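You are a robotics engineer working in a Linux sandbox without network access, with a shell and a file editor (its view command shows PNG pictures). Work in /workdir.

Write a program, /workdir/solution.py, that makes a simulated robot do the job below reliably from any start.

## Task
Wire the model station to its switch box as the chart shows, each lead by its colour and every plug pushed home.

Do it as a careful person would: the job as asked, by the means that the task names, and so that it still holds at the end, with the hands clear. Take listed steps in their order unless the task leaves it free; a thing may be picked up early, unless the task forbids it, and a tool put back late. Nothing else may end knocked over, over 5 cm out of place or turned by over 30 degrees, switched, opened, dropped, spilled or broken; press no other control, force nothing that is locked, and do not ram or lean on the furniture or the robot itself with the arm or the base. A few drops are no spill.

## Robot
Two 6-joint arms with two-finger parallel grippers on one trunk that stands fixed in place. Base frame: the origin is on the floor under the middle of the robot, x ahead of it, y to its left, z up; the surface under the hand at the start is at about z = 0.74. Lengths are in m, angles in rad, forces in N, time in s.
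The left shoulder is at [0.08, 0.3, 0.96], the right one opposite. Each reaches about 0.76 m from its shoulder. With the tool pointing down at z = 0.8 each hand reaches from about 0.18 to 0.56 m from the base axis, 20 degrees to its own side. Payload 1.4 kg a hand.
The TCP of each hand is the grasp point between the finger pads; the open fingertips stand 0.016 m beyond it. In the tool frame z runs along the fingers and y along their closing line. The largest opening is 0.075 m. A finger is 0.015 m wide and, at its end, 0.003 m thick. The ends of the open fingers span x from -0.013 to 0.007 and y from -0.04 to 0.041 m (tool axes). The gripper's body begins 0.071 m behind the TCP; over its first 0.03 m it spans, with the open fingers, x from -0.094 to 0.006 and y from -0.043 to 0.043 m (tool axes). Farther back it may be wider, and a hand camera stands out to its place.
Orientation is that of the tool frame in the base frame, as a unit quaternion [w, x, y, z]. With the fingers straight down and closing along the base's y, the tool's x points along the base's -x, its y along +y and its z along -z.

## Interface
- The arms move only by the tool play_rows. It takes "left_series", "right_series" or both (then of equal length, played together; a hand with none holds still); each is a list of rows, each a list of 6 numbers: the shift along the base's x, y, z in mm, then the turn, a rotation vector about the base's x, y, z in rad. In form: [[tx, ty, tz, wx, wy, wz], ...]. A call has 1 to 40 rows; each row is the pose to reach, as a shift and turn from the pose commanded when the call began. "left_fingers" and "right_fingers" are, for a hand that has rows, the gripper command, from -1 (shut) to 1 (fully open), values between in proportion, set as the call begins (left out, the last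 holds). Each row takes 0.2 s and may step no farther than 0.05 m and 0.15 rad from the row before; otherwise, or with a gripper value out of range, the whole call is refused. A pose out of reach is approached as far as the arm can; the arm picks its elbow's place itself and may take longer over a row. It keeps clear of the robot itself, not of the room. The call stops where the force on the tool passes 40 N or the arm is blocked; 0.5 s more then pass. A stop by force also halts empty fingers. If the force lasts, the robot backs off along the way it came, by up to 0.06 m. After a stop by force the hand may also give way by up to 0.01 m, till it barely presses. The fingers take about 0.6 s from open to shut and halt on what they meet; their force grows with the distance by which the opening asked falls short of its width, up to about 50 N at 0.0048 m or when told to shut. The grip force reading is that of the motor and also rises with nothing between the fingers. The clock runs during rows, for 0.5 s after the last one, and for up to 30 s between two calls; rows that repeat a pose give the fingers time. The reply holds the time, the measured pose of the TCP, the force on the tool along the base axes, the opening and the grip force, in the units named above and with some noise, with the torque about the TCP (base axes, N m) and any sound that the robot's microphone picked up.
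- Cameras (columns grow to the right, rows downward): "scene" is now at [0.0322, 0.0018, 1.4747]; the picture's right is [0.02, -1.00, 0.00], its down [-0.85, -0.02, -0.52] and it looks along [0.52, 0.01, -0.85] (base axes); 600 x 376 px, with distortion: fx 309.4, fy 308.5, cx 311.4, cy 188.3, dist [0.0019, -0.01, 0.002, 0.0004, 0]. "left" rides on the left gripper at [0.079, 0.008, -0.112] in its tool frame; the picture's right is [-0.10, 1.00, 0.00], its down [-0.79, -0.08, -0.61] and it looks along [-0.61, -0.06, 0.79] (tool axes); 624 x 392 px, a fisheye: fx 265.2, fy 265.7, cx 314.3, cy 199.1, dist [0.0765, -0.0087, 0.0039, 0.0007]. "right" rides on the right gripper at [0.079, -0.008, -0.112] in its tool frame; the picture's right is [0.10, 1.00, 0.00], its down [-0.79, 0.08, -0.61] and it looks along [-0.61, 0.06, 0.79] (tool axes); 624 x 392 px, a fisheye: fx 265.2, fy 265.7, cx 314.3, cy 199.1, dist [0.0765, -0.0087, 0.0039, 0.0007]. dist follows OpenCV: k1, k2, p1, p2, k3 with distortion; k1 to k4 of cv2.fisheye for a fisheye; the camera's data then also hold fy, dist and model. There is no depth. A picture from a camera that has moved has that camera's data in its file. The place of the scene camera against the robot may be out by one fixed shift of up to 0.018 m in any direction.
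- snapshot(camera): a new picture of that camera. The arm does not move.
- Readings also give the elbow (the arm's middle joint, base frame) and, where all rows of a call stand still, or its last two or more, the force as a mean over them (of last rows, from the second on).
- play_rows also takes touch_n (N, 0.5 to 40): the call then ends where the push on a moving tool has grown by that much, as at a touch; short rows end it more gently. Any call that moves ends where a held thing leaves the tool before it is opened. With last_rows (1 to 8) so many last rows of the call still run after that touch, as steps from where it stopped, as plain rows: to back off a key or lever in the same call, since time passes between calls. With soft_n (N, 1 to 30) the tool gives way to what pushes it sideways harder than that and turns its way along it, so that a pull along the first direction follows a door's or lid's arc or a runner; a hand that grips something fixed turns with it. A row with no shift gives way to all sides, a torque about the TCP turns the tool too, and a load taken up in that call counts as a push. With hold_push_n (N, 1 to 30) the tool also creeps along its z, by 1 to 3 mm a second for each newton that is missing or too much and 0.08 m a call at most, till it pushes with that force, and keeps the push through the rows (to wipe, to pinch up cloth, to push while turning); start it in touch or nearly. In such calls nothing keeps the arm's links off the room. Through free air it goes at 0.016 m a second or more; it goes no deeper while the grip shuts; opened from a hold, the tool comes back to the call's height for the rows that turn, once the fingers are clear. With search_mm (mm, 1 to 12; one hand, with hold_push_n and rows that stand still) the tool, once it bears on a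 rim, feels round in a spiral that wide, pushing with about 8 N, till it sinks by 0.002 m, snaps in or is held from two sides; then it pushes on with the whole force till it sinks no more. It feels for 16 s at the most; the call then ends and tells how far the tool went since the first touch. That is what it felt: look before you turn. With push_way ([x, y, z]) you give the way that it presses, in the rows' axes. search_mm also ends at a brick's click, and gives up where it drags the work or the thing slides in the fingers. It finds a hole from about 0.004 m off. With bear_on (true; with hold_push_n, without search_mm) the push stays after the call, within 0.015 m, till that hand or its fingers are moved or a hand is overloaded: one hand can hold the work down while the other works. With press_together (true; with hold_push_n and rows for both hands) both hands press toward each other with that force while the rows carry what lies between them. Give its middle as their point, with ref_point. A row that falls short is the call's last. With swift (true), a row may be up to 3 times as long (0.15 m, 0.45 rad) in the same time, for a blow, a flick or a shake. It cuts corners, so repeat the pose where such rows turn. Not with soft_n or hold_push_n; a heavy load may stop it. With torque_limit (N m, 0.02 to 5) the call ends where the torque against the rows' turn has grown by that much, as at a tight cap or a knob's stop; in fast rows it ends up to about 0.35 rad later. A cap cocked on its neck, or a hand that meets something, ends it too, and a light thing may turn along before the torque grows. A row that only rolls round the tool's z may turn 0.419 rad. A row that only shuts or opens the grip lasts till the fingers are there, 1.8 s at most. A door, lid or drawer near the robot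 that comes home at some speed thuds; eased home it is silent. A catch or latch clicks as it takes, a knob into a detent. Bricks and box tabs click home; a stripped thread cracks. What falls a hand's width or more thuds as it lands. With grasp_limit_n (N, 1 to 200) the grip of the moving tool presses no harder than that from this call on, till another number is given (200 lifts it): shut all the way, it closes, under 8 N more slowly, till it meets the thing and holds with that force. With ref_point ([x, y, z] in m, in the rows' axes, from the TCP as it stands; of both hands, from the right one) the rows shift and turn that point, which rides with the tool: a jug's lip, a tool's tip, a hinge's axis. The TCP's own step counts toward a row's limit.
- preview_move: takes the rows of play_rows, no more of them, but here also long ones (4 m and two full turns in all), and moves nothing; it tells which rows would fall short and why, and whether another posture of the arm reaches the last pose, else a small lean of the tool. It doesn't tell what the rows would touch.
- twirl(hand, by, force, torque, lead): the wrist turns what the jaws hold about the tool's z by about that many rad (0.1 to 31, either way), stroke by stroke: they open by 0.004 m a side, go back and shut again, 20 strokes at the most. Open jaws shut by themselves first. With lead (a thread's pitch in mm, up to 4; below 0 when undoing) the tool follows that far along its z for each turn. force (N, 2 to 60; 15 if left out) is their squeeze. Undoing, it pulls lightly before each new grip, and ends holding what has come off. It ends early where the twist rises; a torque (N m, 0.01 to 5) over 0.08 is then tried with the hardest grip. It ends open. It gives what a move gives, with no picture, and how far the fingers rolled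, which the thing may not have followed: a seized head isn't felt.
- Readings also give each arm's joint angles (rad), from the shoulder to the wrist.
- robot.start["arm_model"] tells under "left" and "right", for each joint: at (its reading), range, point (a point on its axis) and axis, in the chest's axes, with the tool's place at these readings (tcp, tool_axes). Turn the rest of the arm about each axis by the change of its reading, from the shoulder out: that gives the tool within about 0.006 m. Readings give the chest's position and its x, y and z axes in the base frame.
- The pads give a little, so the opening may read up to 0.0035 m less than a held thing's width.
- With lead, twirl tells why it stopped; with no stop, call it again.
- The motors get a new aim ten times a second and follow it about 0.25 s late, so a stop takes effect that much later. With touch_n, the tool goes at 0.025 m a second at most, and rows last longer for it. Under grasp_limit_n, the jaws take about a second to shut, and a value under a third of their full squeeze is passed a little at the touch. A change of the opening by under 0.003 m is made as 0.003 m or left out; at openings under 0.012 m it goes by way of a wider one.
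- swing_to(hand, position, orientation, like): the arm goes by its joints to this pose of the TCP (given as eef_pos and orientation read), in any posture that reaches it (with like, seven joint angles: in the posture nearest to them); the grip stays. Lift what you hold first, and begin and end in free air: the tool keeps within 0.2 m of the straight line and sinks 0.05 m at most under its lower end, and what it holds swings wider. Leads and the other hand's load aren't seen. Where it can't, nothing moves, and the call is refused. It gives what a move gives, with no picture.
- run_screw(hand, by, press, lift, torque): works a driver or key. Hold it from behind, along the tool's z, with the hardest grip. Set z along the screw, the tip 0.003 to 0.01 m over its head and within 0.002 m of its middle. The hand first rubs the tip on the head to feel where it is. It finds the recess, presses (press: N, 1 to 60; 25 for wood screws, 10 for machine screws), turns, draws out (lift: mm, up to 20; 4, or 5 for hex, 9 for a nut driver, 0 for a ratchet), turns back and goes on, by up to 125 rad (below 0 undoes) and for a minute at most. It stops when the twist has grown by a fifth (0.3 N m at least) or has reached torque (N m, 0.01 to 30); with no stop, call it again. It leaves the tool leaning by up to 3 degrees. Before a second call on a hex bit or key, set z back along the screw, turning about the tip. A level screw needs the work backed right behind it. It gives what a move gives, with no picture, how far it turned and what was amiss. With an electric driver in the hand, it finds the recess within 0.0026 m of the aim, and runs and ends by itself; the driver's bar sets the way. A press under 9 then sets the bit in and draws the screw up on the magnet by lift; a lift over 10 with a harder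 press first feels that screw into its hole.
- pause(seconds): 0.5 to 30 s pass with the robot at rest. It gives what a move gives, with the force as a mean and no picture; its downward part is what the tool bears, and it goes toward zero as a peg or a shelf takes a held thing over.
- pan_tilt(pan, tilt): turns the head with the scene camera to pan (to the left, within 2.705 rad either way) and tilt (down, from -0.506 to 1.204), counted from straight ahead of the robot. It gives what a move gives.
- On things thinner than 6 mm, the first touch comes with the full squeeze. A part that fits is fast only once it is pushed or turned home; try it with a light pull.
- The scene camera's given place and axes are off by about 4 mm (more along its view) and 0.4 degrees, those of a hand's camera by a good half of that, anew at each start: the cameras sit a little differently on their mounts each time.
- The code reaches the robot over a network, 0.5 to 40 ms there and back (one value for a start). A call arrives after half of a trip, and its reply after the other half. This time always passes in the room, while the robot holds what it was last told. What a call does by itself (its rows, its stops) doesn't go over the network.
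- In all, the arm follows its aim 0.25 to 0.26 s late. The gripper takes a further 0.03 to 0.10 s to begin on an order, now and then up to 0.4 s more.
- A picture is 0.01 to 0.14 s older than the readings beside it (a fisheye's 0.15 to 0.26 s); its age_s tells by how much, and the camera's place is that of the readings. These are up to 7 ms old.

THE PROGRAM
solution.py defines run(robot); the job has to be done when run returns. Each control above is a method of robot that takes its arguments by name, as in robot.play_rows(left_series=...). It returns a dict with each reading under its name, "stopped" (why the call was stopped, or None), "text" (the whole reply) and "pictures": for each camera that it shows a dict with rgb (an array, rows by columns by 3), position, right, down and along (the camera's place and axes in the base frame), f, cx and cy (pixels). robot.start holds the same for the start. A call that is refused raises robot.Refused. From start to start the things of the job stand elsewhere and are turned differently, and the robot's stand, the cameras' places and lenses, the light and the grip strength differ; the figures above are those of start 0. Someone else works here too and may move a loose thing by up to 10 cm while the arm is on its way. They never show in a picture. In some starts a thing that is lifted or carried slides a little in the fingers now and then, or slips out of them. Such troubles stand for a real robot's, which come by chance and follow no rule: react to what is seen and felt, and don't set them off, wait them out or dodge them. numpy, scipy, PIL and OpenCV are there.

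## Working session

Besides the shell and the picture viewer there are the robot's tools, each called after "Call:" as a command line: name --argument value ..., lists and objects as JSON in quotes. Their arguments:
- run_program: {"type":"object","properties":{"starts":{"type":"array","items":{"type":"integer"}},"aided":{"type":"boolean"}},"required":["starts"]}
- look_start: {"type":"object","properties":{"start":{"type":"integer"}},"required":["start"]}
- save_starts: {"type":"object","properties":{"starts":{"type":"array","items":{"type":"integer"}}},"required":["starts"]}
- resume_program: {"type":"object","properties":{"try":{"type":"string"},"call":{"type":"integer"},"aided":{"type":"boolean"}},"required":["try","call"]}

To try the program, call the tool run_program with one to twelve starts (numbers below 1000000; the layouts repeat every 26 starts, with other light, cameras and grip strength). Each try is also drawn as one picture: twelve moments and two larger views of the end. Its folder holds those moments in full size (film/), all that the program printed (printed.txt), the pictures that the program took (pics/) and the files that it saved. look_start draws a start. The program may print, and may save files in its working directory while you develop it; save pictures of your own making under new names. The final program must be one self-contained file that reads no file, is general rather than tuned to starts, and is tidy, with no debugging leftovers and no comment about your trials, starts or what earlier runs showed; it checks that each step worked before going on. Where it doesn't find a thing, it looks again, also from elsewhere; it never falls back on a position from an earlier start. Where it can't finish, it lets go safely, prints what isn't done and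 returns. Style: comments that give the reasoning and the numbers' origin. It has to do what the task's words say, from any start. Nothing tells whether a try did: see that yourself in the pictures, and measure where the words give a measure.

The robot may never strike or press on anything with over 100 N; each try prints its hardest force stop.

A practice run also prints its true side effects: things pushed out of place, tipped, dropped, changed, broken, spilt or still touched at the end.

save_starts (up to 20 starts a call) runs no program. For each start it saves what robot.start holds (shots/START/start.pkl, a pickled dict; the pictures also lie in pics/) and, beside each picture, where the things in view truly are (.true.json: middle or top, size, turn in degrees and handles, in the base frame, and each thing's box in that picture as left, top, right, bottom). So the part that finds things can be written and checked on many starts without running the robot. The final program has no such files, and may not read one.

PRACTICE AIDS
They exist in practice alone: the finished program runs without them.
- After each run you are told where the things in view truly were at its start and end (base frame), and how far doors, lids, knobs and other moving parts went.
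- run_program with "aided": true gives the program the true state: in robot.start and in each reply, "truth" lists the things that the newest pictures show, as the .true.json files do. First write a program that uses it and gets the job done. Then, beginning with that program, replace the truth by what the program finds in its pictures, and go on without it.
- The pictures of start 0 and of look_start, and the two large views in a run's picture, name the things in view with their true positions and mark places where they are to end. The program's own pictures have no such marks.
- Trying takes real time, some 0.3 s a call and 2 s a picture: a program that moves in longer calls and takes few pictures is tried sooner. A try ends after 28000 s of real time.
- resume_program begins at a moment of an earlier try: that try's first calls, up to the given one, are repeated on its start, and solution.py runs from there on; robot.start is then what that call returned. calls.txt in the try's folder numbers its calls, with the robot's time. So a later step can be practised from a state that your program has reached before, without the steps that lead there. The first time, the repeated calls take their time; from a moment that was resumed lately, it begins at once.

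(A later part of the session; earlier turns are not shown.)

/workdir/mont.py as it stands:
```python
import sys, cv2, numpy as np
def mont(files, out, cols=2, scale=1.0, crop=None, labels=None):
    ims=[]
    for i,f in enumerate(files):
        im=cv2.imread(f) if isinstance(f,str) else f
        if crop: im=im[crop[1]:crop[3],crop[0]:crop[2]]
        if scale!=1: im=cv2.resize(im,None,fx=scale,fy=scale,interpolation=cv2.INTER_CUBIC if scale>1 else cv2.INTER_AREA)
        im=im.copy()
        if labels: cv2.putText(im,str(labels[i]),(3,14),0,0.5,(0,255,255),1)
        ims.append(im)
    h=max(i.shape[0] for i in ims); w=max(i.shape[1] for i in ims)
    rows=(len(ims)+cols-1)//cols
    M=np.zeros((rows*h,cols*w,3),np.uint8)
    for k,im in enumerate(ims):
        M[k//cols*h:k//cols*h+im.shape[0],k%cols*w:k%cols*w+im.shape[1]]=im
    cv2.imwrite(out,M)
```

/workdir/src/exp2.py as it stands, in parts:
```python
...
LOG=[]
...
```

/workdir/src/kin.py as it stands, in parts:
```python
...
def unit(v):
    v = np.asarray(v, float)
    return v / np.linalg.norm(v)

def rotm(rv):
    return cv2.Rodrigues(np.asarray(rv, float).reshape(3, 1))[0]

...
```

Call:
run_program --starts '[4,1,9,3]'

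```text
start 4: the program ran to its end; ended at 73 s after 72 calls; force stops 0; side effects: none; picture: runs/005_start4/film.png
truly, at the start (base frame, m): red lead middle [0.398, 0.241, 0.743]; red plug middle [0.344, 0.166, 0.746], turned 150.0 degrees; red plug middle [0.381, 0.15, 0.746], turned -15.0 degrees; yellow lead middle [0.319, 0.346, 0.743]; yellow plug middle [0.338, 0.255, 0.746], turned 29.0 degrees; yellow plug middle [0.373, 0.272, 0.746], turned -162.0 degrees; green lead middle [0.48, 0.351, 0.743]; green plug middle [0.475, 0.259, 0.746], turned -177.0 degrees; green plug middle [0.515, 0.266, 0.746], turned -176.0 degrees; blue lead middle [0.578, 0.381, 0.743]; blue plug middle [0.589, 0.289, 0.746], turned 23.0 degrees; blue plug middle [0.626, 0.302, 0.746], turned 47.0 degrees; orange lead middle [0.329, -0.325, 0.743]; orange plug middle [0.309, -0.235, 0.746], turned 7.0 degrees; orange plug middle [0.349, -0.235, 0.746], turned 7.0 degrees; black lead middle [0.435, -0.339, 0.743]
truly, at the end (base frame, m): red lead middle [0.398, 0.241, 0.743]; red plug middle [0.344, 0.166, 0.746], turned 150.0 degrees; red plug middle [0.381, 0.15, 0.746], turned -15.0 degrees; yellow lead middle [0.319, 0.346, 0.743]; yellow plug middle [0.338, 0.255, 0.746], turned 29.0 degrees; yellow plug middle [0.373, 0.272, 0.746], turned -162.0 degrees; green lead middle [0.48, 0.351, 0.743]; green plug middle [0.475, 0.259, 0.746], turned -177.0 degrees; green plug middle [0.515, 0.266, 0.746], turned -176.0 degrees; blue lead middle [0.578, 0.381, 0.743]; blue plug middle [0.589, 0.289, 0.746], turned 23.0 degrees; blue plug middle [0.626, 0.302, 0.746], turned 47.0 degrees; orange lead middle [0.329, -0.325, 0.743]; orange plug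 middle [0.309, -0.235, 0.746], turned 7.0 degrees; orange plug middle [0.349, -0.235, 0.746], turned 7.0 degrees; black lead middle [0.435, -0.339, 0.743]

start 1: the program ran to its end; ended at 73 s after 72 calls; force stops 0; side effects: none; picture: runs/005_start1/film.png
truly, at the start (base frame, m): red lead middle [0.259, 0.331, 0.742]; red plug middle [0.289, 0.244, 0.746], turned -149.0 degrees; red plug middle [0.323, 0.265, 0.746], turned -149.0 degrees; yellow lead middle [0.411, 0.31, 0.743]; yellow plug middle [0.411, 0.218, 0.746], turned 17.0 degrees; yellow plug middle [0.45, 0.226, 0.746], turned 174.0 degrees; green lead middle [0.474, 0.424, 0.743]; green plug middle [0.481, 0.333, 0.746], turned -170.0 degrees; green plug middle [0.519, 0.344, 0.746], turned -170.0 degrees; blue lead middle [0.637, 0.368, 0.743]; blue plug middle [0.572, 0.302, 0.746], turned -28.0 degrees; blue plug middle [0.606, 0.281, 0.746], turned -4.0 degrees; orange lead middle [0.329, -0.447, 0.743]; orange plug middle [0.346, -0.357, 0.746], turned -15.0 degrees; orange plug middle [0.383, -0.373, 0.746], turned -14.0 degrees; black lead middle [0.351, -0.337, 0.743]
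truly, at the end (base frame, m): red lead middle [0.259, 0.331, 0.742]; red plug middle [0.289, 0.244, 0.746], turned -149.0 degrees; red plug middle [0.323, 0.265, 0.746], turned -149.0 degrees; yellow lead middle [0.411, 0.31, 0.743]; yellow plug middle [0.411, 0.218, 0.746], turned 17.0 degrees; yellow plug middle [0.45, 0.226, 0.746], turned 174.0 degrees; green lead middle [0.474, 0.424, 0.743]; green plug middle [0.481, 0.333, 0.746], turned -170.0 degrees; green plug middle [0.519, 0.344, 0.746], turned -170.0 degrees; blue lead middle [0.637, 0.368, 0.743]; blue plug middle [0.572, 0.302, 0.746], turned -28.0 degrees; blue plug middle [0.606, 0.281, 0.746], turned -4.0 degrees; orange lead middle [0.329, -0.447, 0.743]; orange plug middle [0.346, -0.357, 0.746], turned -15.0 degrees; orange plug middle [0.383, -0.373, 0.746], turned -14.0 degrees; black lead middle [0.351, -0.337, 0.743]

start 9: the program ran to its end; ended at 75 s after 72 calls; force stops 0; side effects: none; picture: runs/005_start9/film.png
truly, at the start (base frame, m): red lead middle [0.341, 0.455, 0.743]; red plug middle [0.286, 0.381, 0.746], turned 150.0 degrees; red plug middle [0.322, 0.364, 0.746], turned -18.0 degrees; yellow lead middle [0.278, 0.347, 0.743]; yellow plug middle [0.23, 0.268, 0.746], turned -15.0 degrees; yellow plug middle [0.268, 0.255, 0.746], turned 143.0 degrees; green lead middle [0.447, 0.328, 0.743]; green plug middle [0.408, 0.245, 0.746], turned 161.0 degrees; green plug middle [0.447, 0.236, 0.746], turned 161.0 degrees; blue lead middle [0.644, 0.406, 0.743]; blue plug middle [0.588, 0.332, 0.746], turned -20.0 degrees; blue plug middle [0.625, 0.315, 0.746], turned 4.0 degrees; orange lead middle [0.273, -0.296, 0.743]; orange plug middle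 [0.265, -0.205, 0.746], turned 0.0 degrees; orange plug middle [0.305, -0.21, 0.746], turned 0.0 degrees; black lead middle [0.363, -0.423, 0.743]
truly, at the end (base frame, m): red lead middle [0.341, 0.455, 0.743]; red plug middle [0.286, 0.381, 0.746], turned 150.0 degrees; red plug middle [0.322, 0.364, 0.746], turned -18.0 degrees; yellow lead middle [0.278, 0.347, 0.743]; yellow plug middle [0.23, 0.268, 0.746], turned -15.0 degrees; yellow plug middle [0.268, 0.255, 0.746], turned 143.0 degrees; green lead middle [0.447, 0.328, 0.743]; green plug middle [0.408, 0.245, 0.746], turned 161.0 degrees; green plug middle [0.447, 0.236, 0.746], turned 161.0 degrees; blue lead middle [0.644, 0.406, 0.743]; blue plug middle [0.588, 0.332, 0.746], turned -20.0 degrees; blue plug middle [0.625, 0.315, 0.746], turned 4.0 degrees; orange lead middle [0.273, -0.296, 0.743]; orange plug middle [0.265, -0.205, 0.746], turned 0.0 degrees; orange plug middle [0.305, -0.21, 0.746], turned 0.0 degrees; black lead middle [0.363, -0.423, 0.743]

start 3: the program ran to its end; ended at 76 s after 72 calls; force stops 0; side effects: none; picture: runs/005_start3/film.png
truly, at the start (base frame, m): red lead middle [0.272, 0.216, 0.743]; red plug middle [0.29, 0.125, 0.746], turned -162.0 degrees; red plug middle [0.326, 0.141, 0.746], turned 30.0 degrees; yellow lead middle [0.309, 0.374, 0.743]; yellow plug middle [0.331, 0.284, 0.746], turned 30.0 degrees; yellow plug middle [0.366, 0.301, 0.746], turned -173.0 degrees; green lead middle [0.423, 0.266, 0.743]; green plug middle [0.414, 0.175, 0.746], turned 180.0 degrees; green plug middle [0.453, 0.179, 0.746], turned -180.0 degrees; blue lead middle [0.567, 0.356, 0.743]; blue plug middle [0.574, 0.264, 0.746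], turned 20.0 degrees; blue plug middle [0.612, 0.275, 0.746], turned 45.0 degrees; orange lead middle [0.295, -0.363, 0.743]; orange plug middle [0.271, -0.275, 0.746], turned 4.0 degrees; orange plug middle [0.311, -0.272, 0.746], turned 2.0 degrees; black lead middle [0.333, -0.365, 0.743]
truly, at the end (base frame, m): red lead middle [0.272, 0.216, 0.743]; red plug middle [0.29, 0.125, 0.746], turned -162.0 degrees; red plug middle [0.326, 0.141, 0.746], turned 30.0 degrees; yellow lead middle [0.309, 0.374, 0.743]; yellow plug middle [0.331, 0.284, 0.746], turned 30.0 degrees; yellow plug middle [0.366, 0.301, 0.746], turned -173.0 degrees; green lead middle [0.423, 0.266, 0.743]; green plug middle [0.414, 0.175, 0.746], turned 180.0 degrees; green plug middle [0.453, 0.179, 0.746], turned -180.0 degrees; blue lead middle [0.567, 0.356, 0.743]; blue plug middle [0.574, 0.264, 0.746], turned 20.0 degrees; blue plug middle [0.612, 0.275, 0.746], turned 45.0 degrees; orange lead middle [0.295, -0.363, 0.743]; orange plug middle [0.271, -0.275, 0.746], turned 4.0 degrees; orange plug middle [0.311, -0.272, 0.746], turned 2.0 degrees; black lead middle [0.333, -0.365, 0.743]
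```

```bash
cd /workdir; cat > src/cam.py <<'E'
class View:
    def __init__(self, pic):
        self.rgb = np.ascontiguousarray(pic["rgb"])
        self.p = np.array(pic["position"], float)
        u, _, vt = np.linalg.svd(np.array([pic["right"], pic["down"], pic["along"]], float).T)
        self.R = u @ vt
        self.f = np.array([pic["f"], pic.get("fy", pic["f"])])
        self.c = np.array([pic["cx"], pic["cy"]])
        self.k = np.array(pic["dist"], float)
        self.fish = pic.get("model") == "fisheye"
    def pix(self, X):
        k = self.k
        if self.fish:
            r = np.hypot(X[..., 0], X[..., 1]) + 1e-12
            t = np.arctan2(r, X[..., 2]); t2 = t * t
            s = t * (1 + t2 * (k[0] + t2 * (k[1] + t2 * (k[2] + t2 * k[3])))) / r
            return X[..., :2] * s[..., None] * self.f + self.c
        x, y = X[..., 0] / X[..., 2], X[..., 1] / X[..., 2]
        r2 = x * x + y * y
        s = 1 + r2 * (k[0] + r2 * (k[1] + r2 * k[4]))
        return np.stack([x * s + 2 * k[2] * x * y + k[3] * (r2 + 2 * x * x),
                         y * s + k[2] * (r2 + 2 * y * y) + 2 * k[3] * x * y], -1) * self.f + self.c
    def project(self, P):
        return self.pix((np.asarray(P, float) - self.p) @ self.R)
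    def local_rays(self, uv):
        m = (np.asarray(uv, float) - self.c) / self.f
        k = self.k
        if self.fish:
            d = np.linalg.norm(m, axis=-1) + 1e-12
            t = d.copy()
            for _ in range(12):
                t2 = t * t
                t = d / (1 + t2 * (k[0] + t2 * (k[1] + t2 * (k[2] + t2 * k[3]))))
            return np.concatenate([m * (np.sin(t) / d)[..., None], np.cos(t)[..., None]], -1)
        X = np.concatenate([m, np.ones_like(m[..., :1])], -1)
        for _ in range(6):
            X[..., :2] += m - (self.pix(X) - self.c) / self.f
        return X / np.linalg.norm(X, axis=-1, keepdims=True)
    def rays(self, uv):
        return self.local_rays(uv) @ self.R.T
    def on_level(self, uv, z):
        d = self.rays(uv)
        return self.p + d * ((z - self.p[2]) / d[..., 2:])
    def sample(self, P, img=None):
        uv = self.project(P).astype(np.float32)
        return cv2.remap(self.rgb if img is None else img, uv[..., 0], uv[..., 1], cv2.INTER_LINEAR)
E
cat > dev.py <<'E'
import sys,pickle,json,glob
from mont import *
exec(open('src/kin.py').read()); exec(open('src/cam.py').read())
np.set_printoptions(precision=4,suppress=True,linewidth=200)
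def grid(o,a,b,na,nb):
    return np.asarray(o)+np.arange(na)[None,:,None]*np.asarray(a)+np.arange(nb)[:,None,None]*np.asarray(b)
E
cat > t2.py <<'E'
exec(open('dev.py').read())
ims=[]
for s in (4,1,9,3):
    st,L=pickle.load(open(f'runs/005_start{s}/log.pkl','rb'))
    ims.append(L[9]['pictures']['left']['rgb'][::-1,::-1,::-1][150:])
    print(s,[ (k,L[1+16*i]['pictures'][k]['f'],L[1+16*i]['pictures'][k]['cx'],L[1+16*i]['pictures'][k]['cy']) for i,k in enumerate(('left','right'))])
im=L[-1]['pictures']['left']['rgb'][::-1,::-1,::-1]
ims.append(im[0:242]);ims.append(im[150:])
mont(ims,'v/a.png',2)
E
python3 t2.py
```

```text
4 [('left', 265.2, 314.3, 199.1), ('right', 265.2, 314.3, 199.1)]
1 [('left', 265.2, 314.3, 199.1), ('right', 265.2, 314.3, 199.1)]
9 [('left', 265.2, 314.3, 199.1), ('right', 265.2, 314.3, 199.1)]
3 [('left', 265.2, 314.3, 199.1), ('right', 265.2, 314.3, 199.1)]
```

View /workdir/v/a.png

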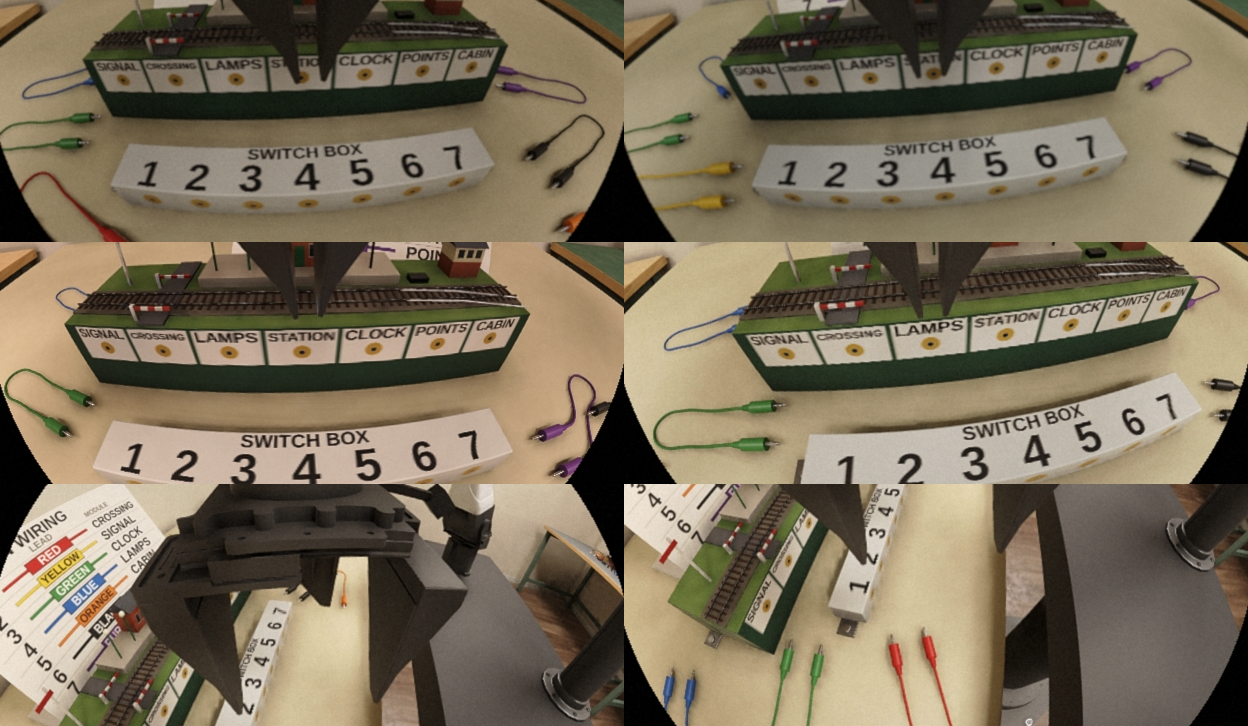

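```bash
cd /workdir; cat > t3.py <<'E'
exec(open('dev.py').read())
from scipy.optimize import least_squares
def rings(v):
    f=cv2.GaussianBlur(v.rgb.astype(np.float32),(0,0),0.7)+3
    r,g,b=f[...,0],f[...,1],f[...,2]
    m=((b/r<0.5)&(g/r>0.58)&(g/r<0.85)&(r>50)).astype(np.uint8)
    n,lab,stt,cen=cv2.connectedComponentsWithStats(m)
    out=[]
    for i in range(1,n):
        x,y,w,h,a=stt[i]
        if not(20<a<900) or w>40 or h>40 or x<5 or y<5 or x+w>619 or y+h>387: continue
        sub=(lab[y-4:y+h+4,x-4:x+w+4]==i).astype(np.uint8)
        c=cv2.findContours(sub,cv2.RETR_EXTERNAL,cv2.CHAIN_APPROX_NONE)[0][0]
        hull=np.zeros_like(sub); cv2.fillConvexPoly(hull,cv2.convexHull(c),1)
        out_=(cv2.dilate(hull,np.ones((7,7)))>0)&~(cv2.dilate(hull,np.ones((3,3)))>0)
        F=f[y-4:y+h+4,x-4:x+w+4]
        o=F[out_]
        if np.percentile(o[:,2]/o[:,0],15)<0.72 or np.percentile(o[:,0],5)<0.6*np.median(o[:,0]): continue
        wgt=np.clip(np.median(o[:,2])-F[...,2],0,0.55*np.median(o[:,2]))*(cv2.dilate(hull,np.ones((3,3)))>0)
        yy,xx=np.mgrid[:sub.shape[0],:sub.shape[1]]
        cx,cy=(wgt*xx).sum()/wgt.sum(),(wgt*yy).sum()/wgt.sum()
        if F[int(round(cy)),int(round(cx)),0]>0.9*np.percentile(F[hull>0][:,0],75): continue
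        out.append((cx+x-4,cy+y-4))
    return np.array(out).reshape(-1,2)
if __name__=='__main__':
  for s in (4,1,9,3):
    st,L=pickle.load(open(f'runs/005_start{s}/log.pkl','rb'))
    v=View(L[0]['pictures']['scene'])
    im=v.sample(grid([0.72,0.3,0.775],[0,-.001,0],[-.001,0,0],600,400))
    print(s,[len(rings(View(l['pictures'][l['hand']]))) for l in L[1:]])
    for k in (4,20):
        v=View(L[k]['pictures'][L[k]['hand']]); uv=rings(v)
        P=v.on_level(uv,0.757); print(P[np.argsort(P[:,1])][:,:2].T)
E
python3 t3.py
```

```text
4 [1, 1, 4, 2, 3, 4, 5, 5, 4, 4, 0, 1, 3, 1, 1, 2, 0, 7, 8, 4, 4, 5, 8, 10, 9, 9, 0, 0, 4, 7, 4, 6, 2]
[[ 0.5752  0.6058]
 [-0.231   0.1527]]
[[ 0.5711  0.4114  0.4115  0.5709]
 [-0.1493  0.0767  0.1176  0.2114]]
1 [1, 1, 4, 7, 4, 6, 7, 6, 5, 8, 1, 0, 1, 4, 2, 1, 0, 6, 12, 10, 9, 11, 10, 12, 12, 13, 2, 1, 4, 8, 4, 7, 2]
[[ 0.6012  0.5994  0.421   0.4213  0.4219  0.5948  0.5933]
 [-0.2567 -0.1747 -0.1396 -0.0527  0.032   0.1354  0.2093]]
[[ 0.6007  0.6084  0.4228  0.4252  0.4276  0.6239  0.4327  0.4353  0.4379  0.6485]
 [-0.2186 -0.1426 -0.1115 -0.0699 -0.0276  0.0168  0.0593  0.1042  0.1494  0.2774]]
9 [0, 0, 2, 1, 2, 2, 4, 1, 3, 6, 0, 0, 0, 1, 0, 0, 1, 4, 7, 12, 12, 10, 12, 9, 7, 7, 1, 0, 5, 10, 9, 4, 2]
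[[0.5553]
 [0.2305]]
[[ 0.5666  0.5588  0.3835  0.3805  0.3774  0.3746  0.5431  0.3716  0.3687  0.3658  0.5288  0.5217]
 [-0.232  -0.1493 -0.1278 -0.0846 -0.0418  0.0005  0.0105  0.042   0.0832  0.1238  0.1635  0.2372]]
3 [1, 2, 7, 9, 10, 9, 10, 7, 7, 6, 0, 0, 2, 10, 7, 3, 0, 0, 0, 0, 0, 1, 0, 2, 1, 4, 0, 0, 0, 1, 0, 1, 2]
[[ 0.5799  0.5749  0.5706  0.3815  0.3807  0.3801  0.5619  0.3786  0.5534]
 [-0.3669 -0.2726 -0.1819 -0.1168 -0.0714 -0.0268 -0.0091  0.0603  0.1534]]
[]
```

```bash
cd /workdir; cat > t4.py <<'E'
from t3 import *
st,L=pickle.load(open(f'runs/005_start1/log.pkl','rb'))
def model(g):
    xb,yb,ab,pb,zb,xs,ys,as_,ps,zs=g
    i=np.arange(3,-4,-1)[:,None]
    B=np.array([xb,yb,zb])+i*pb*np.array([-np.sin(ab),np.cos(ab),0])
    S=np.array([xs,ys,zs])+i*ps*np.array([-np.sin(as_),np.cos(as_),0])
    return np.vstack([B,S])
g=np.array([0.42,0,0,0.042,0.757,0.55,0,0,0.06,0.79])
obs=[]
for k,l in enumerate(L[1:-1],1):
    v=View(l['pictures'][l['hand']]); uv=rings(v)
    if len(uv)<7: continue
    d=v.rays(uv)
    best=None
    P=model(g); q=(P-v.p); q/=np.linalg.norm(q,axis=1)[:,None]
    for i in range(len(d)):
        for j in range(14):
            w=np.cross(d[i],q[j])
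            if np.linalg.norm(w)>0.15: continue
            D=np.linalg.norm((d@rotm(w).T)[:,None]-q[None],axis=2)
            sc=np.minimum(D.min(1),0.08).sum()+0.3*np.linalg.norm(w)
            if best is None or sc<best[0]: best=(sc,D.argmin(1),D.min(1))
    print(k,best[1],np.round(best[2],2))
    ok=best[2]<0.08
    obs.append((v,uv[ok],best[1][ok]))
def res(x):
    P=model(x[:10]); r=[]
    for n,(v,uv,idx) in enumerate(obs):
        e=x[10+6*n:16+6*n]
        r.append((v.pix((P[idx]-v.p-e[:3])@(rotm(e[3:])@v.R))-uv).ravel()/0.3)
        r.append(e[:3]/0.008); r.append(e[3:]/0.05)
    return np.concatenate(r)
o=least_squares(res,np.r_[g,np.zeros(6*len(obs))],loss='soft_l1',x_scale=0.01)
print(o.x[:10],np.median(abs(o.fun)))
E=o.x[10:].reshape(-1,6); print(np.c_[E[:,:3]*1000,np.degrees(E[:,3:])].round(1))
v=View(L[0]['pictures']['scene'])
im=v.sample(grid([0.72,0.3,0.74],[0,-.0005,0],[-.0005,0,0],1200,700))
cv2.imwrite('v/a.png',im[...,::-1])
E
python3 t4.py
```

```text
4 [ 2  4  6  7  8 12 13] [0.   0.   0.   0.04 0.03 0.04 0.05]
7 [ 6  4  2  0 11 10  9] [0.   0.   0.01 0.01 0.04 0.03 0.01]
10 [ 3  4  7  8  9 10 11 13] [0.03 0.02 0.03 0.   0.03 0.06 0.07 0.04]
19 [ 6  4  3  2  1 13 12 11 10  9  8  7] [0.   0.01 0.02 0.02 0.03 0.07 0.06 0.04 0.02 0.02 0.02 0.03]
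20 [ 6  5  4  2  1  0 13 12 10  7] [0.02 0.02 0.01 0.   0.01 0.01 0.07 0.06 0.02 0.03]
21 [ 5  4  6  1  0 13 13  8  7] [0.03 0.02 0.04 0.   0.01 0.09 0.06 0.01 0.02]
22 [ 6  5  4  3  2  1  0 13 12 10  7] [0.02 0.02 0.01 0.01 0.   0.01 0.01 0.06 0.04 0.02 0.03]
23 [ 5  4  3  2  1  0  7  8  9 10] [0.01 0.   0.01 0.01 0.02 0.02 0.03 0.03 0.02 0.02]
24 [ 6  5  4  3  2  1 13 11 10  9  8  7] [0.   0.01 0.01 0.02 0.03 0.03 0.06 0.03 0.02 0.02 0.02 0.02]
25 [ 6  5  4  3  2  1  0 12 11  9  8  7] [0.02 0.01 0.   0.01 0.01 0.02 0.03 0.08 0.05 0.03 0.03 0.03]
26 [ 6  5  4  3  2  0 13 12 11 10  9  8  7] [0.   0.01 0.02 0.03 0.03 0.05 0.08 0.06 0.03 0.03 0.02 0.02 0.02]
30 [ 6  3  2  1  0 13  8  7] [0.02 0.01 0.   0.01 0.01 0.06 0.02 0.02]
32 [6 5 4 3 2 9 8] [0.   0.   0.   0.01 0.01 0.03 0.03]
[ 0.4226  0.0041 -0.0187  0.0411  0.7647  0.5242  0.0021 -0.0178  0.0607  0.8076] 0.1897577599268871
[[-1.6  6.7 -5.9  1.4 -2.3  0.6]
 [-0.2  2.8 -3.1  0.9 -2.1  0.3]
 [-2.1  5.3 -0.1 -0.1 -1.4 -0.3]
 [-0.1 -2.8  1.1 -2.1  0.8 -0. ]
 [ 4.4 -1.8 -0.2 -2.4  0.6 -0. ]
 [ 5.9 -3.3 -3.4 -3.3  0.6 -0.3]
 [ 1.6 -1.6  1.2 -2.4  0.7  0.3]
 [-1.9  2.4  1.4 -1.7  1.1  0.3]
 [-3.5  0.5  3.5 -1.5  1.   0.3]
 [-0.2 -4.8  1.9 -2.3  0.9  0.1]
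 [-4.3 -1.5  2.2 -1.8  1.   0.4]
 [ 4.2 -1.5 -2.2 -3.   0.5 -0. ]
 [-0.9  1.1  2.3 -0.9  0.6  0. ]]
```

```bash
cd /workdir; cat >> t4.py <<'E'
x=o.x; xb,yb,ab,pb,zb,xs,ys,as_,ps,zs=x[:10]
V=[]
for n,(v,uv,idx) in enumerate(obs):
    e=x[10+6*n:16+6*n]; v.p=v.p+e[:3]; v.R=rotm(e[3:])@v.R; V.append(v)
def face(v,x0,y0,a,z0,h,w=0.24,res=0.0004,dx=0):
    ey=np.array([-np.sin(a),np.cos(a),0]); ex=np.array([np.cos(a),np.sin(a),0])
    im=v.sample(grid(np.array([x0,y0,z0+h])+ey*w+ex*dx,-ey*res,[0,0,-res],int(2*w/res),int(2*h/res)))
    return im[...,::-1].copy()
a=face(V[10],xs,ys,as_,zs-0.02,0.06); b=face(V[11],xb,yb,ab,zb,0.04)
sc=View(L[0]['pictures']['scene'])
c=face(sc,xs,ys,as_,zs-0.02,0.06); d=face(sc,xb,yb,ab,zb,0.04)
M=np.vstack([a,b,c,d])
for i in range(0,M.shape[0],25): M[i,:8]=255
for i in range(0,M.shape[1],25): M[:6,i]=255; M[300:306,i]=255
cv2.imwrite('v/a.png',M)
# scene vs truth
T=json.load(open('shots/1/pics/000_scene.true.json'))['things']
for t in T:
    if 'plug' in t['name']: b=t['box']; print(t['centre'],sc.project(t['centre']).round(1),(b[0]+b[2])/2,(b[1]+b[3])/2)
E
python3 t4.py | tail -10
```

```text
[0.289, 0.244, 0.746] [210.6 265.9] 212.5 265.5
[0.323, 0.265, 0.746] [204.6 252.8] 206.5 252.5
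[0.411, 0.218, 0.746] [228.3 221.2] 230.5 220.5
[0.45, 0.226, 0.746] [227.4 208.5] 229.0 207.5
[0.481, 0.333, 0.746] [190.6 199.2] 192.5 198.5
[0.519, 0.344, 0.746] [189.5 187.9] 191.0 187.0
[0.572, 0.302, 0.746] [207.5 172.8] 209.0 172.0
[0.606, 0.281, 0.746] [216.5 163.7] 218.0 162.5
[0.346, -0.357, 0.746] [449.8 242.4] 452.5 242.0
[0.383, -0.373, 0.746] [452.2 229.2] 455.0 228.5
```

View /workdir/v/a.png

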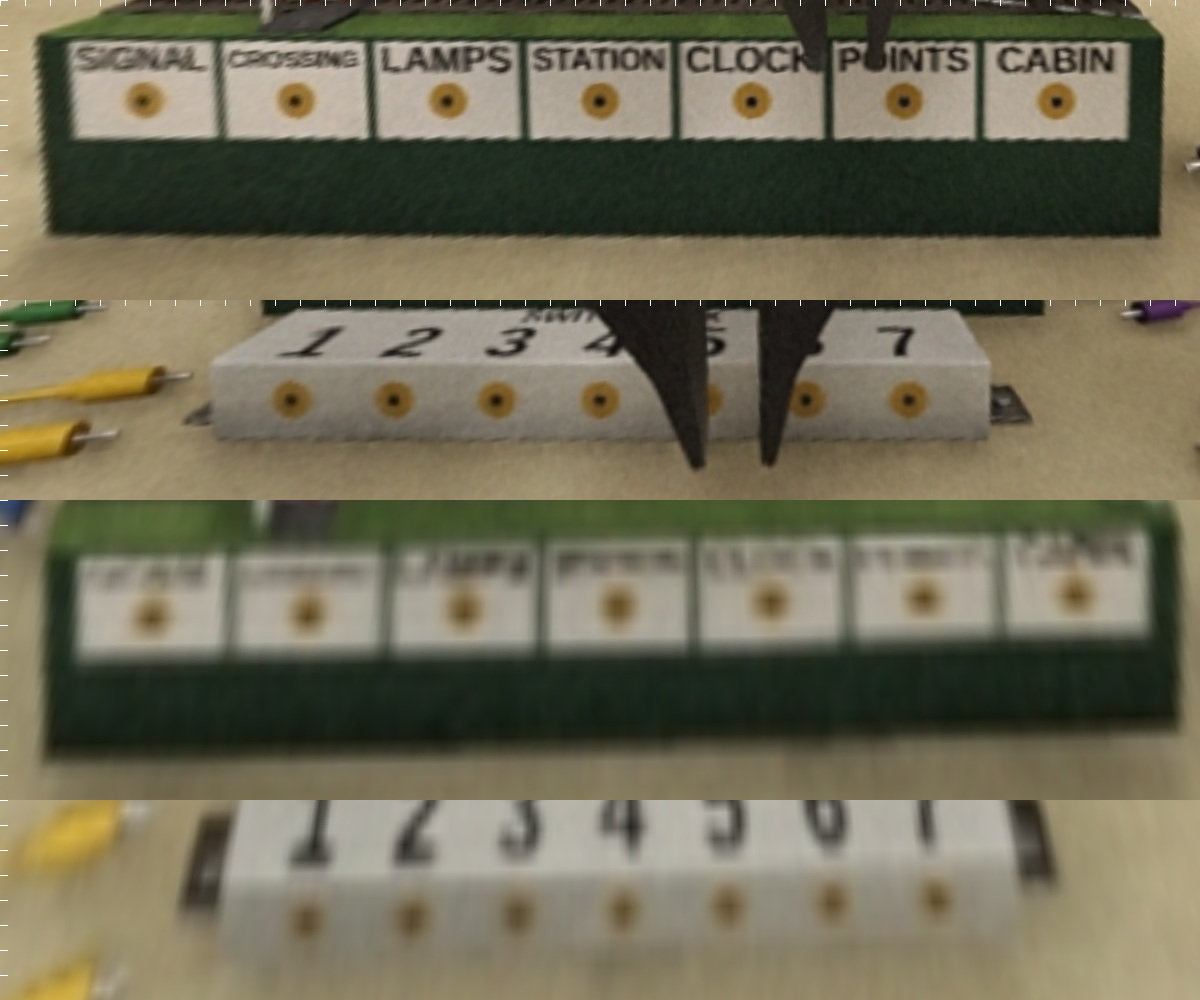

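```bash
cd /workdir; cat > src/units.py <<'E'
TABLE = 0.74
RES = 0.0006
UP = np.array([0.0, 0.0, 1.0])


def heading(yaw):
    return np.array([np.cos(yaw), np.sin(yaw), 0.0])


def lattice(origin, across, down, nx, ny):
    return origin + np.arange(nx)[None, :, None] * across + np.arange(ny)[:, None, None] * down


class Unit:
    """Station or box: pose = (x, y, yaw) of the middle of the front face; x points into the sockets."""

    def __init__(self, pitch, socket_z, width, height, depth):
        self.pitch, self.socket_z, self.width, self.height, self.depth = pitch, socket_z, width, height, depth
        self.pose = np.zeros(3)

    def world(self, local, pose=None):
        x, y, yaw = self.pose if pose is None else pose
        return np.asarray(local, float) @ rotm([0, 0, yaw]).T + [x, y, TABLE]

    def local(self, P):
        return (np.asarray(P, float) - [self.pose[0], self.pose[1], TABLE]) @ rotm([0, 0, self.pose[2]])

    def socket(self, k):
        return self.world([0, (3 - k) * self.pitch, self.socket_z])

    @property
    def inward(self):
        return heading(self.pose[2])


class Face:
    MARGIN = 0.03
    HALF = 16

    def __init__(self, unit_, top=False):
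        self.unit = unit_
        m = self.MARGIN
        tall = unit_.depth if top else unit_.height
        self.nx, self.ny = int((unit_.width + 2 * m) / RES), int((tall + 2 * m) / RES)
        self.across = np.array([0, -RES, 0])
        self.down = np.array([-RES, 0, 0] if top else [0, 0, -RES])
        self.origin = np.array([unit_.depth + m, unit_.width / 2 + m, unit_.height] if top
                               else [0, unit_.width / 2 + m, unit_.height + m])
        self.normal = np.array([0, 0, 1.0] if top else [-1.0, 0, 0])
        self.points = lattice(self.origin, self.across, self.down, self.nx, self.ny)
        self.texture, self.marks = None, []

    def cell(self, local):
        d = np.asarray(local) - self.origin
        return int(round(d @ self.across / RES ** 2)), int(round(d @ self.down / RES ** 2))

    def flat(self, view):
        return view.sample(self.unit.world(self.points), view.tone)

    def matches(self, view, reach, least=0.7):
        img = self.flat(view)
        h, r = self.HALF, int(reach / RES)
        out = []
        for i, j in self.marks:
            ray = self.unit.local(view.p) - self.points[j, i]
            uv = view.project(self.unit.world(self.points[j, i]))
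            if ray @ self.normal < 0.22 * np.linalg.norm(ray) or not view.inside(uv, 6):
                continue
            i0, j0 = max(i - h - r, 0), max(j - h - r, 0)
            c = cv2.matchTemplate(img[j0:j + h + r + 1, i0:i + h + r + 1],
                                  self.texture[j - h:j + h + 1, i - h:i + h + 1], cv2.TM_CCOEFF_NORMED)
            _, score, _, (a, b) = cv2.minMaxLoc(c)
            if score < least or not (0 < a < c.shape[1] - 1 and 0 < b < c.shape[0] - 1):
                continue
            at = np.array([i0 + h + a + vertex(c[b, a - 1:a + 2]), j0 + h + b + vertex(c[b - 1:b + 2, a])])
            seen = self.unit.world(self.origin + at[0] * self.across + at[1] * self.down)
            out.append((self.unit, self.points[j, i], view.project(seen)))
        return out


def vertex(c):
    bend = 2 * c[1] - c[0] - c[2]
    return 0.5 * (c[2] - c[0]) / bend if bend > 1e-9 else 0.0


def draw_front(face, labels):
    u = face.unit
    y, z = face.points[..., 1], face.points[..., 2]
    dy = (y / u.pitch + 0.5) % 1 * u.pitch - u.pitch / 2
    dz = z - u.socket_z
    row = np.abs(y) < 3.5 * u.pitch
    soft = lambda d: np.clip(d / RES + 0.5, 0, 1).astype(np.float32)[..., None]
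    img = np.zeros(y.shape + (2,), np.float32) + (0.9, 0.75)
    def paint(d, tone):
        img[:] += soft(d) * (np.float32(tone) - img)
    paint(np.minimum(u.width / 2 - np.abs(y), z), (0.15, 0.15) if labels else (0.85, 0.85))
    if labels:
        paint(np.minimum(0.0295 - np.abs(dy), 0.0198 - np.abs(dz - 0.0047)) - ~row, (1, 1))
        paint(np.minimum(0.026 - np.abs(dy), 0.005 - np.abs(dz - 0.0175)) - ~row, (0.65, 0.65))
    paint(0.0073 - np.hypot(dy, dz) - ~row, (0.8, 0.25))
    paint(0.0022 - np.hypot(dy, dz) - ~row, (0.15, 0.15))
    face.texture = cv2.GaussianBlur(img, (0, 0), 1.5)
    face.marks = [face.cell([0, k * u.pitch, u.socket_z]) for k in range(-3, 4)]
    if labels:
        face.marks += [face.cell([0, (k + 0.5) * u.pitch, u.socket_z - 0.013]) for k in range(-4, 4)]
E
python3 - <<'E'
s=open('/workdir/src/cam.py').read()
s=s.replace('''    def pix(self, X):''','''        self.tone = np.ascontiguousarray(self.rgb[..., ::2], np.float32)
    def inside(self, uv, margin=0):
        h, w = self.rgb.shape[:2]
        ok = (uv[..., 0] >= margin) & (uv[..., 0] < w - margin) & (uv[..., 1] >= margin) & (uv[..., 1] < h - margin)
        return ok & (np.linalg.norm(uv - self.c, axis=-1) < 305 - margin) if self.fish else ok
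    def pix(self, X):''')
open('/workdir/src/cam.py','w').write(s)
E
sed -i "s#exec(open('src/cam.py').read())#exec(open('src/cam.py').read()); exec(open('src/units.py').read())#" dev.py
cat > t5.py <<'E'
exec(open('dev.py').read())
from scipy.optimize import minimize
S=Unit(0.062,0.055,0.454,0.08,0.13); B=Unit(0.042,0.0155,0.316,0.031,0.04)
FS=Face(S); draw_front(FS,True); FB=Face(B); draw_front(FB,False)
def ncc(a,b):
    a=a.reshape(-1,a.shape[-1]); b=b.reshape(-1,b.shape[-1])
    a=a-a.mean(0); b=b-b.mean(0)
    return (a*b).sum()/np.sqrt((a*a).sum()*(b*b).sum()+1e-9)
def search(v,F,yaws,x0,y0,rx,ry,st=4):
    # slide the face in its plane: a shift up or down there is a shift in depth
    u=F.unit; best=(-1,)
    m=int(0.022/RES); top=int(0.03/RES)
    T=cv2.GaussianBlur(F.texture,(0,0),2.5)[top:-m:st,m:-m:st]; P=F.points[top:-m:st,m:-m:st]
    n=int(ry/RES/st)
    G=lattice(P[0,0]-n*st*F.across,F.across*st,F.down*st,T.shape[1]+2*n,T.shape[0])
    for yaw in yaws:
        for dx in np.arange(-rx,rx+1e-6,0.004):
            pose=np.array([x0+dx*np.cos(yaw),y0+dx*np.sin(yaw),yaw])
            c=cv2.matchTemplate(v.sample(u.world(G,pose),v.tone),np.ascontiguousarray(T),cv2.TM_CCOEFF_NORMED)[0]
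            k=c.argmax()
            if c[k]>best[0]: best=(c[k],np.r_[u.world((k-n)*st*F.across,pose)[:2],yaw])
    o=minimize(lambda p:-ncc(v.sample(u.world(P,p),v.tone),T),best[1],method='Nelder-Mead',options=dict(initial_simplex=best[1]+np.vstack([[0,0,0],np.diag([.003,.003,.015])]),xatol=1e-4,fatol=1e-4))
    u.pose=o.x; return -o.fun
if __name__=='__main__':
  import time
  for s in range(26):
    v=View(pickle.load(open(f'shots/{s}/start.pkl','rb'))['pictures']['scene'])
    t=time.time()
    a=search(v,FS,np.radians(np.arange(-30,31,2.5)),0.53,0,0.12,0.2)
    c=S.world([-0.10,0,0])
    b=search(v,FB,S.pose[2]+np.radians(np.arange(-8,9,1)),c[0],c[1],0.02,0.03,3)
    print(s,'%.2f %.2f'%(a,b),S.pose[:2],np.degrees(S.pose[2]).round(1),S.local(B.world([0,0,0]))[:2],np.degrees(B.pose[2]-S.pose[2]).round(1),'%.1f'%(time.time()-t))
E
python3 t5.py
```

```text
Traceback (most recent call last):
  File "/workdir/t5.py", line 29, in <module>
    a=search(v,FS,np.radians(np.arange(-30,31,2.5)),0.53,0,0.12,0.2)
  File "/workdir/t5.py", line 19, in search
    c=cv2.matchTemplate(v.sample(u.world(G,pose),v.tone),np.ascontiguousarray(T),cv2.TM_CCOEFF_NORMED)[0]
      ~~~~~~~~~~~~~~~~~^^^^^^^^^^^^^^^^^^^^^^^^^^^^^^^^^^^^^^^^^^^^^^^^^^^^^^^^^^^^^^^^^^^^^^^^^^^^^^^
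cv2.error: OpenCV(4.12.0) /io/opencv/modules/imgproc/src/templmatch.cpp:1168: error: (-215:Assertion failed) (depth == CV_8U || depth == CV_32F) && type == _templ.type() && _img.dims() <= 2 in function 'matchTemplate'
```

```bash
cd /workdir; sed -i 's/img = np.zeros(y.shape + (2,), np.float32) + (0.9, 0.75)/img = np.zeros(y.shape + (2,), np.float32) + np.float32([0.9, 0.75])/' src/units.py; python3 t5.py
```

```text
0 0.67 0.31 [0.5242 0.0175] -0.3 [-0.1059 -0.002 ] 0.2 4.0
1 0.93 0.66 [ 0.5299 -0.0047] -0.0 [-0.1057 -0.0005] 0.0 4.0
2 0.92 0.59 [0.5349 0.1035] -0.1 [-0.1056 -0.0005] 0.3 4.1
3 0.87 0.71 [ 0.4869 -0.0575] -0.4 [-0.1067 -0.0009] 0.0 4.0
4 0.93 0.57 [0.5417 0.0017] -0.5 [-0.1058 -0.0002] 0.1 4.1
5 0.80 0.62 [0.4872 0.0448] -0.2 [-0.1059 -0.0009] 0.1 4.0
6 0.73 0.47 [ 0.4724 -0.0611] -0.3 [-0.1045 -0.0013] 0.0 4.1
7 0.67 0.29 [ 0.5236 -0.0071] 0.6 [-0.1053  0.0012] 0.1 4.0
8 0.89 0.52 [ 0.4347 -0.0601] 0.1 [-0.1058 -0.0005] -0.0 4.1
9 0.94 0.53 [0.4682 0.0134] -0.2 [-0.1052  0.    ] 0.2 4.0
10 0.92 0.61 [0.515  0.1012] -0.5 [-0.1059  0.0002] 0.1 4.0
11 0.92 0.62 [0.5446 0.0006] -0.2 [-0.1063 -0.0002] -0.1 4.1
12 0.52 0.62 [ 0.4813 -0.0148] 0.4 [-0.1066  0.0002] -0.1 4.1
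13 0.87 0.65 [0.5348 0.0986] 0.0 [-0.1076 -0.0012] 0.0 3.9
14 0.86 0.54 [ 0.4812 -0.0941] 0.1 [-0.107  -0.0001] -0.2 4.1
15 0.94 0.64 [ 0.474  -0.0429] -0.5 [-0.1059 -0.0005] 0.1 3.9
16 0.91 0.48 [0.4298 0.0565] -0.2 [-0.0917  0.0017] 0.3 3.8
17 0.83 0.61 [ 0.53   -0.0511] -0.3 [-0.106  -0.0014] 0.0 3.9
18 0.93 0.61 [ 0.4765 -0.1415] -0.3 [-0.1057 -0.0007] 0.0 3.9
19 0.90 0.70 [ 0.4262 -0.0654] -0.1 [-0.1068 -0.0006] -0.1 4.0
20 0.86 0.37 [ 0.5335 -0.0501] -0.1 [-0.0892 -0.0015] 0.5 3.9
21 0.93 0.62 [0.5794 0.0953] 0.1 [-0.1043  0.0004] -0.1 3.9
22 0.91 0.63 [0.5491 0.005 ] -0.1 [-0.1074 -0.0001] -0.1 3.9
23 0.95 0.59 [ 0.536  -0.0006] -0.1 [-0.1053  0.0003] 0.2 3.9
24 0.94 0.66 [0.5198 0.0052] -0.0 [-0.1051 -0.0001] 0.1 3.9
25 0.91 0.62 [ 0.4868 -0.0431] -0.5 [-0.1056 -0.0004] 0.0 3.9
```

```bash
cd /workdir
cat > t6.py <<'E'
from t5 import *
from scipy.optimize import least_squares
def turn(v,e):
    v.p=v.p0+e[:3]; v.R=rotm(e[3:])@v.R0
def fitpose(v,M,e0,sp=0.01,sr=0.06):
    X=np.array([u.world(p) for u,p,_ in M]); uv=np.array([m[2] for m in M])
    def res(e):
        turn(v,e); return np.r_[(v.project(X)-uv).ravel()/0.4,e[:3]/sp,e[3:]/sr]
    o=least_squares(res,e0,loss='cauchy',x_scale=0.01); turn(v,o.x)
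    return o.x,np.linalg.norm(v.project(X)-uv,axis=1)
def lock(v):
    v.p0,v.R0=v.p.copy(),v.R.copy()
    best=(-1,)
    Ts=[(F.unit.world(F.points[50:-40:5,40:-40:5]),cv2.GaussianBlur(F.texture,(0,0),4)[50:-40:5,40:-40:5]) for F in (FS,FB)]
    tone=cv2.GaussianBlur(v.tone,(0,0),2)
    for a in np.radians(np.arange(-6,6.1,1)):
        for b in np.radians(np.arange(-6,6.1,1)):
            e=np.r_[0,0,0,v.R0@[a,b,0]]; turn(v,e)
            sc=ncc(v.sample(Ts[0][0],tone),Ts[0][1])
            if sc>best[0]: best=(sc,e)
    e=best[1]; turn(v,e)
    for reach in (0.012,0.006,0.003,0.003):
        M=FS.matches(v,reach,0.75)+FB.matches(v,reach,0.75)
        if len(M)<6: return None
        e,r=fitpose(v,M,e)
    return e,M,r
if __name__=='__main__':
  out={}
  for s in (4,1,9,3):
    st,L=pickle.load(open(f'runs/005_start{s}/log.pkl','rb'))
    v=View(L[0]['pictures']['scene'])
    search(v,FS,np.radians([-2,0,2]),0.53,0,0.12,0.2); S.pose[2]=0
    B.pose=np.r_[S.world([-0.106,0,0])[:2],S.pose[2]]
    D=[]
    for k,l in enumerate(L[1:-1],1):
        v=View(l['pictures'][l['hand']]); o=lock(v)
        if o is None: continue
        e,M,r=o
        nb=sum(m[0] is B for m in M)
        if s==1: print(k,l['hand'],len(M)-nb,nb,np.median(r).round(2),(e[:3]*1000).round(1),np.degrees(e[3:]).round(1))
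        D.append(dict(k=k,hand=l['hand'],read=l['read'],p0=v.p0,R0=v.R0,e=e,M=[(m[0] is B,m[1],m[2]) for m,x in zip(M,r) if x<2],pic=l['pictures'][l['hand']]))
    out[s]=(S.pose.copy(),D,st)
  pickle.dump(out,open('cal.pkl','wb'))
E
python3 t6.py
```

```text
1 left 7 6 0.24 [ 1.8 -6.5  3. ] [1.4 0.7 1.9]
2 left 9 7 0.21 [ 4.2 -7.3  0.1] [1.5 0.2 1.7]
3 left 13 7 0.23 [ 3.4 -7.3 -3. ] [1.5 0.  1.7]
4 left 9 6 0.25 [ 3.6 -5.8 -4.1] [ 1.6 -0.2  1.7]
5 left 10 7 0.26 [ 3.9 -5.3 -6.6] [ 1.4 -0.6  1.5]
6 left 10 7 0.39 [-0.6 -6.9 -3.3] [ 1.4 -0.4  2. ]
7 left 11 7 0.29 [ 1.8 -8.  -2.1] [1.  0.  1.5]
8 left 14 7 0.28 [ 1.1 -7.3 -0.7] [0.9 0.5 1.6]
9 left 15 7 0.42 [ 2.5 -6.6 -3.5] [1.2 0.1 1.7]
10 left 15 5 0.32 [ 1.1 -7.3 -1.7] [0.7 0.7 1.5]
11 left 5 4 0.2 [-2.5 -3.8  1.8] [1.  0.5 1.7]
13 left 5 6 0.27 [-1.  -3.6 -1. ] [0.9 0.3 1.9]
14 left 9 5 0.31 [ 3.2 -4.9 -3.8] [ 1.  -0.5  1.8]
15 left 6 4 0.26 [ 5.4 -6.4 -8.9] [ 1.6 -1.1  1.6]
16 left 9 7 0.22 [ 3.6 -8.7 -0.6] [1.6 0.1 1.6]
17 right 7 6 0.25 [  8.7 -10.7   5.4] [-0.2  2.6  0.8]
18 right 10 7 0.31 [  7.6 -10.8   3.9] [-1.2  2.3  0.9]
20 right 8 6 0.26 [  9.7 -14.2   1.3] [-2.4  2.5  1. ]
21 right 9 6 0.3 [  8.4 -16.2  -2.8] [-3.1  2.4  1.1]
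22 right 9 7 0.3 [  7.1 -15.2   1.1] [-2.4  2.6  1.4]
23 right 10 7 0.33 [  2.6 -10.6   1.2] [-1.9  2.7  1.2]
24 right 13 7 0.35 [  5.1 -13.    2.7] [-1.5  3.1  1.3]
26 right 0 6 0.1 [-1.7 27.4 -3.1] [-1.7  1.3  1.5]
27 right 4 3 0.18 [  8.6 -12.3   3.6] [-0.4  2.7  1.2]
29 right 4 4 0.21 [  7.2 -15.2   2.3] [-1.7  2.5  1.2]
30 right 8 5 0.23 [  7.2 -15.6  -0.8] [-3.   2.4  1.1]
31 right 7 4 0.21 [  8.7 -13.7  -5.1] [-3.1  2.2  0.9]
32 right 9 7 0.3 [  7.5 -10.5   4. ] [-1.3  2.4  0.9]
```

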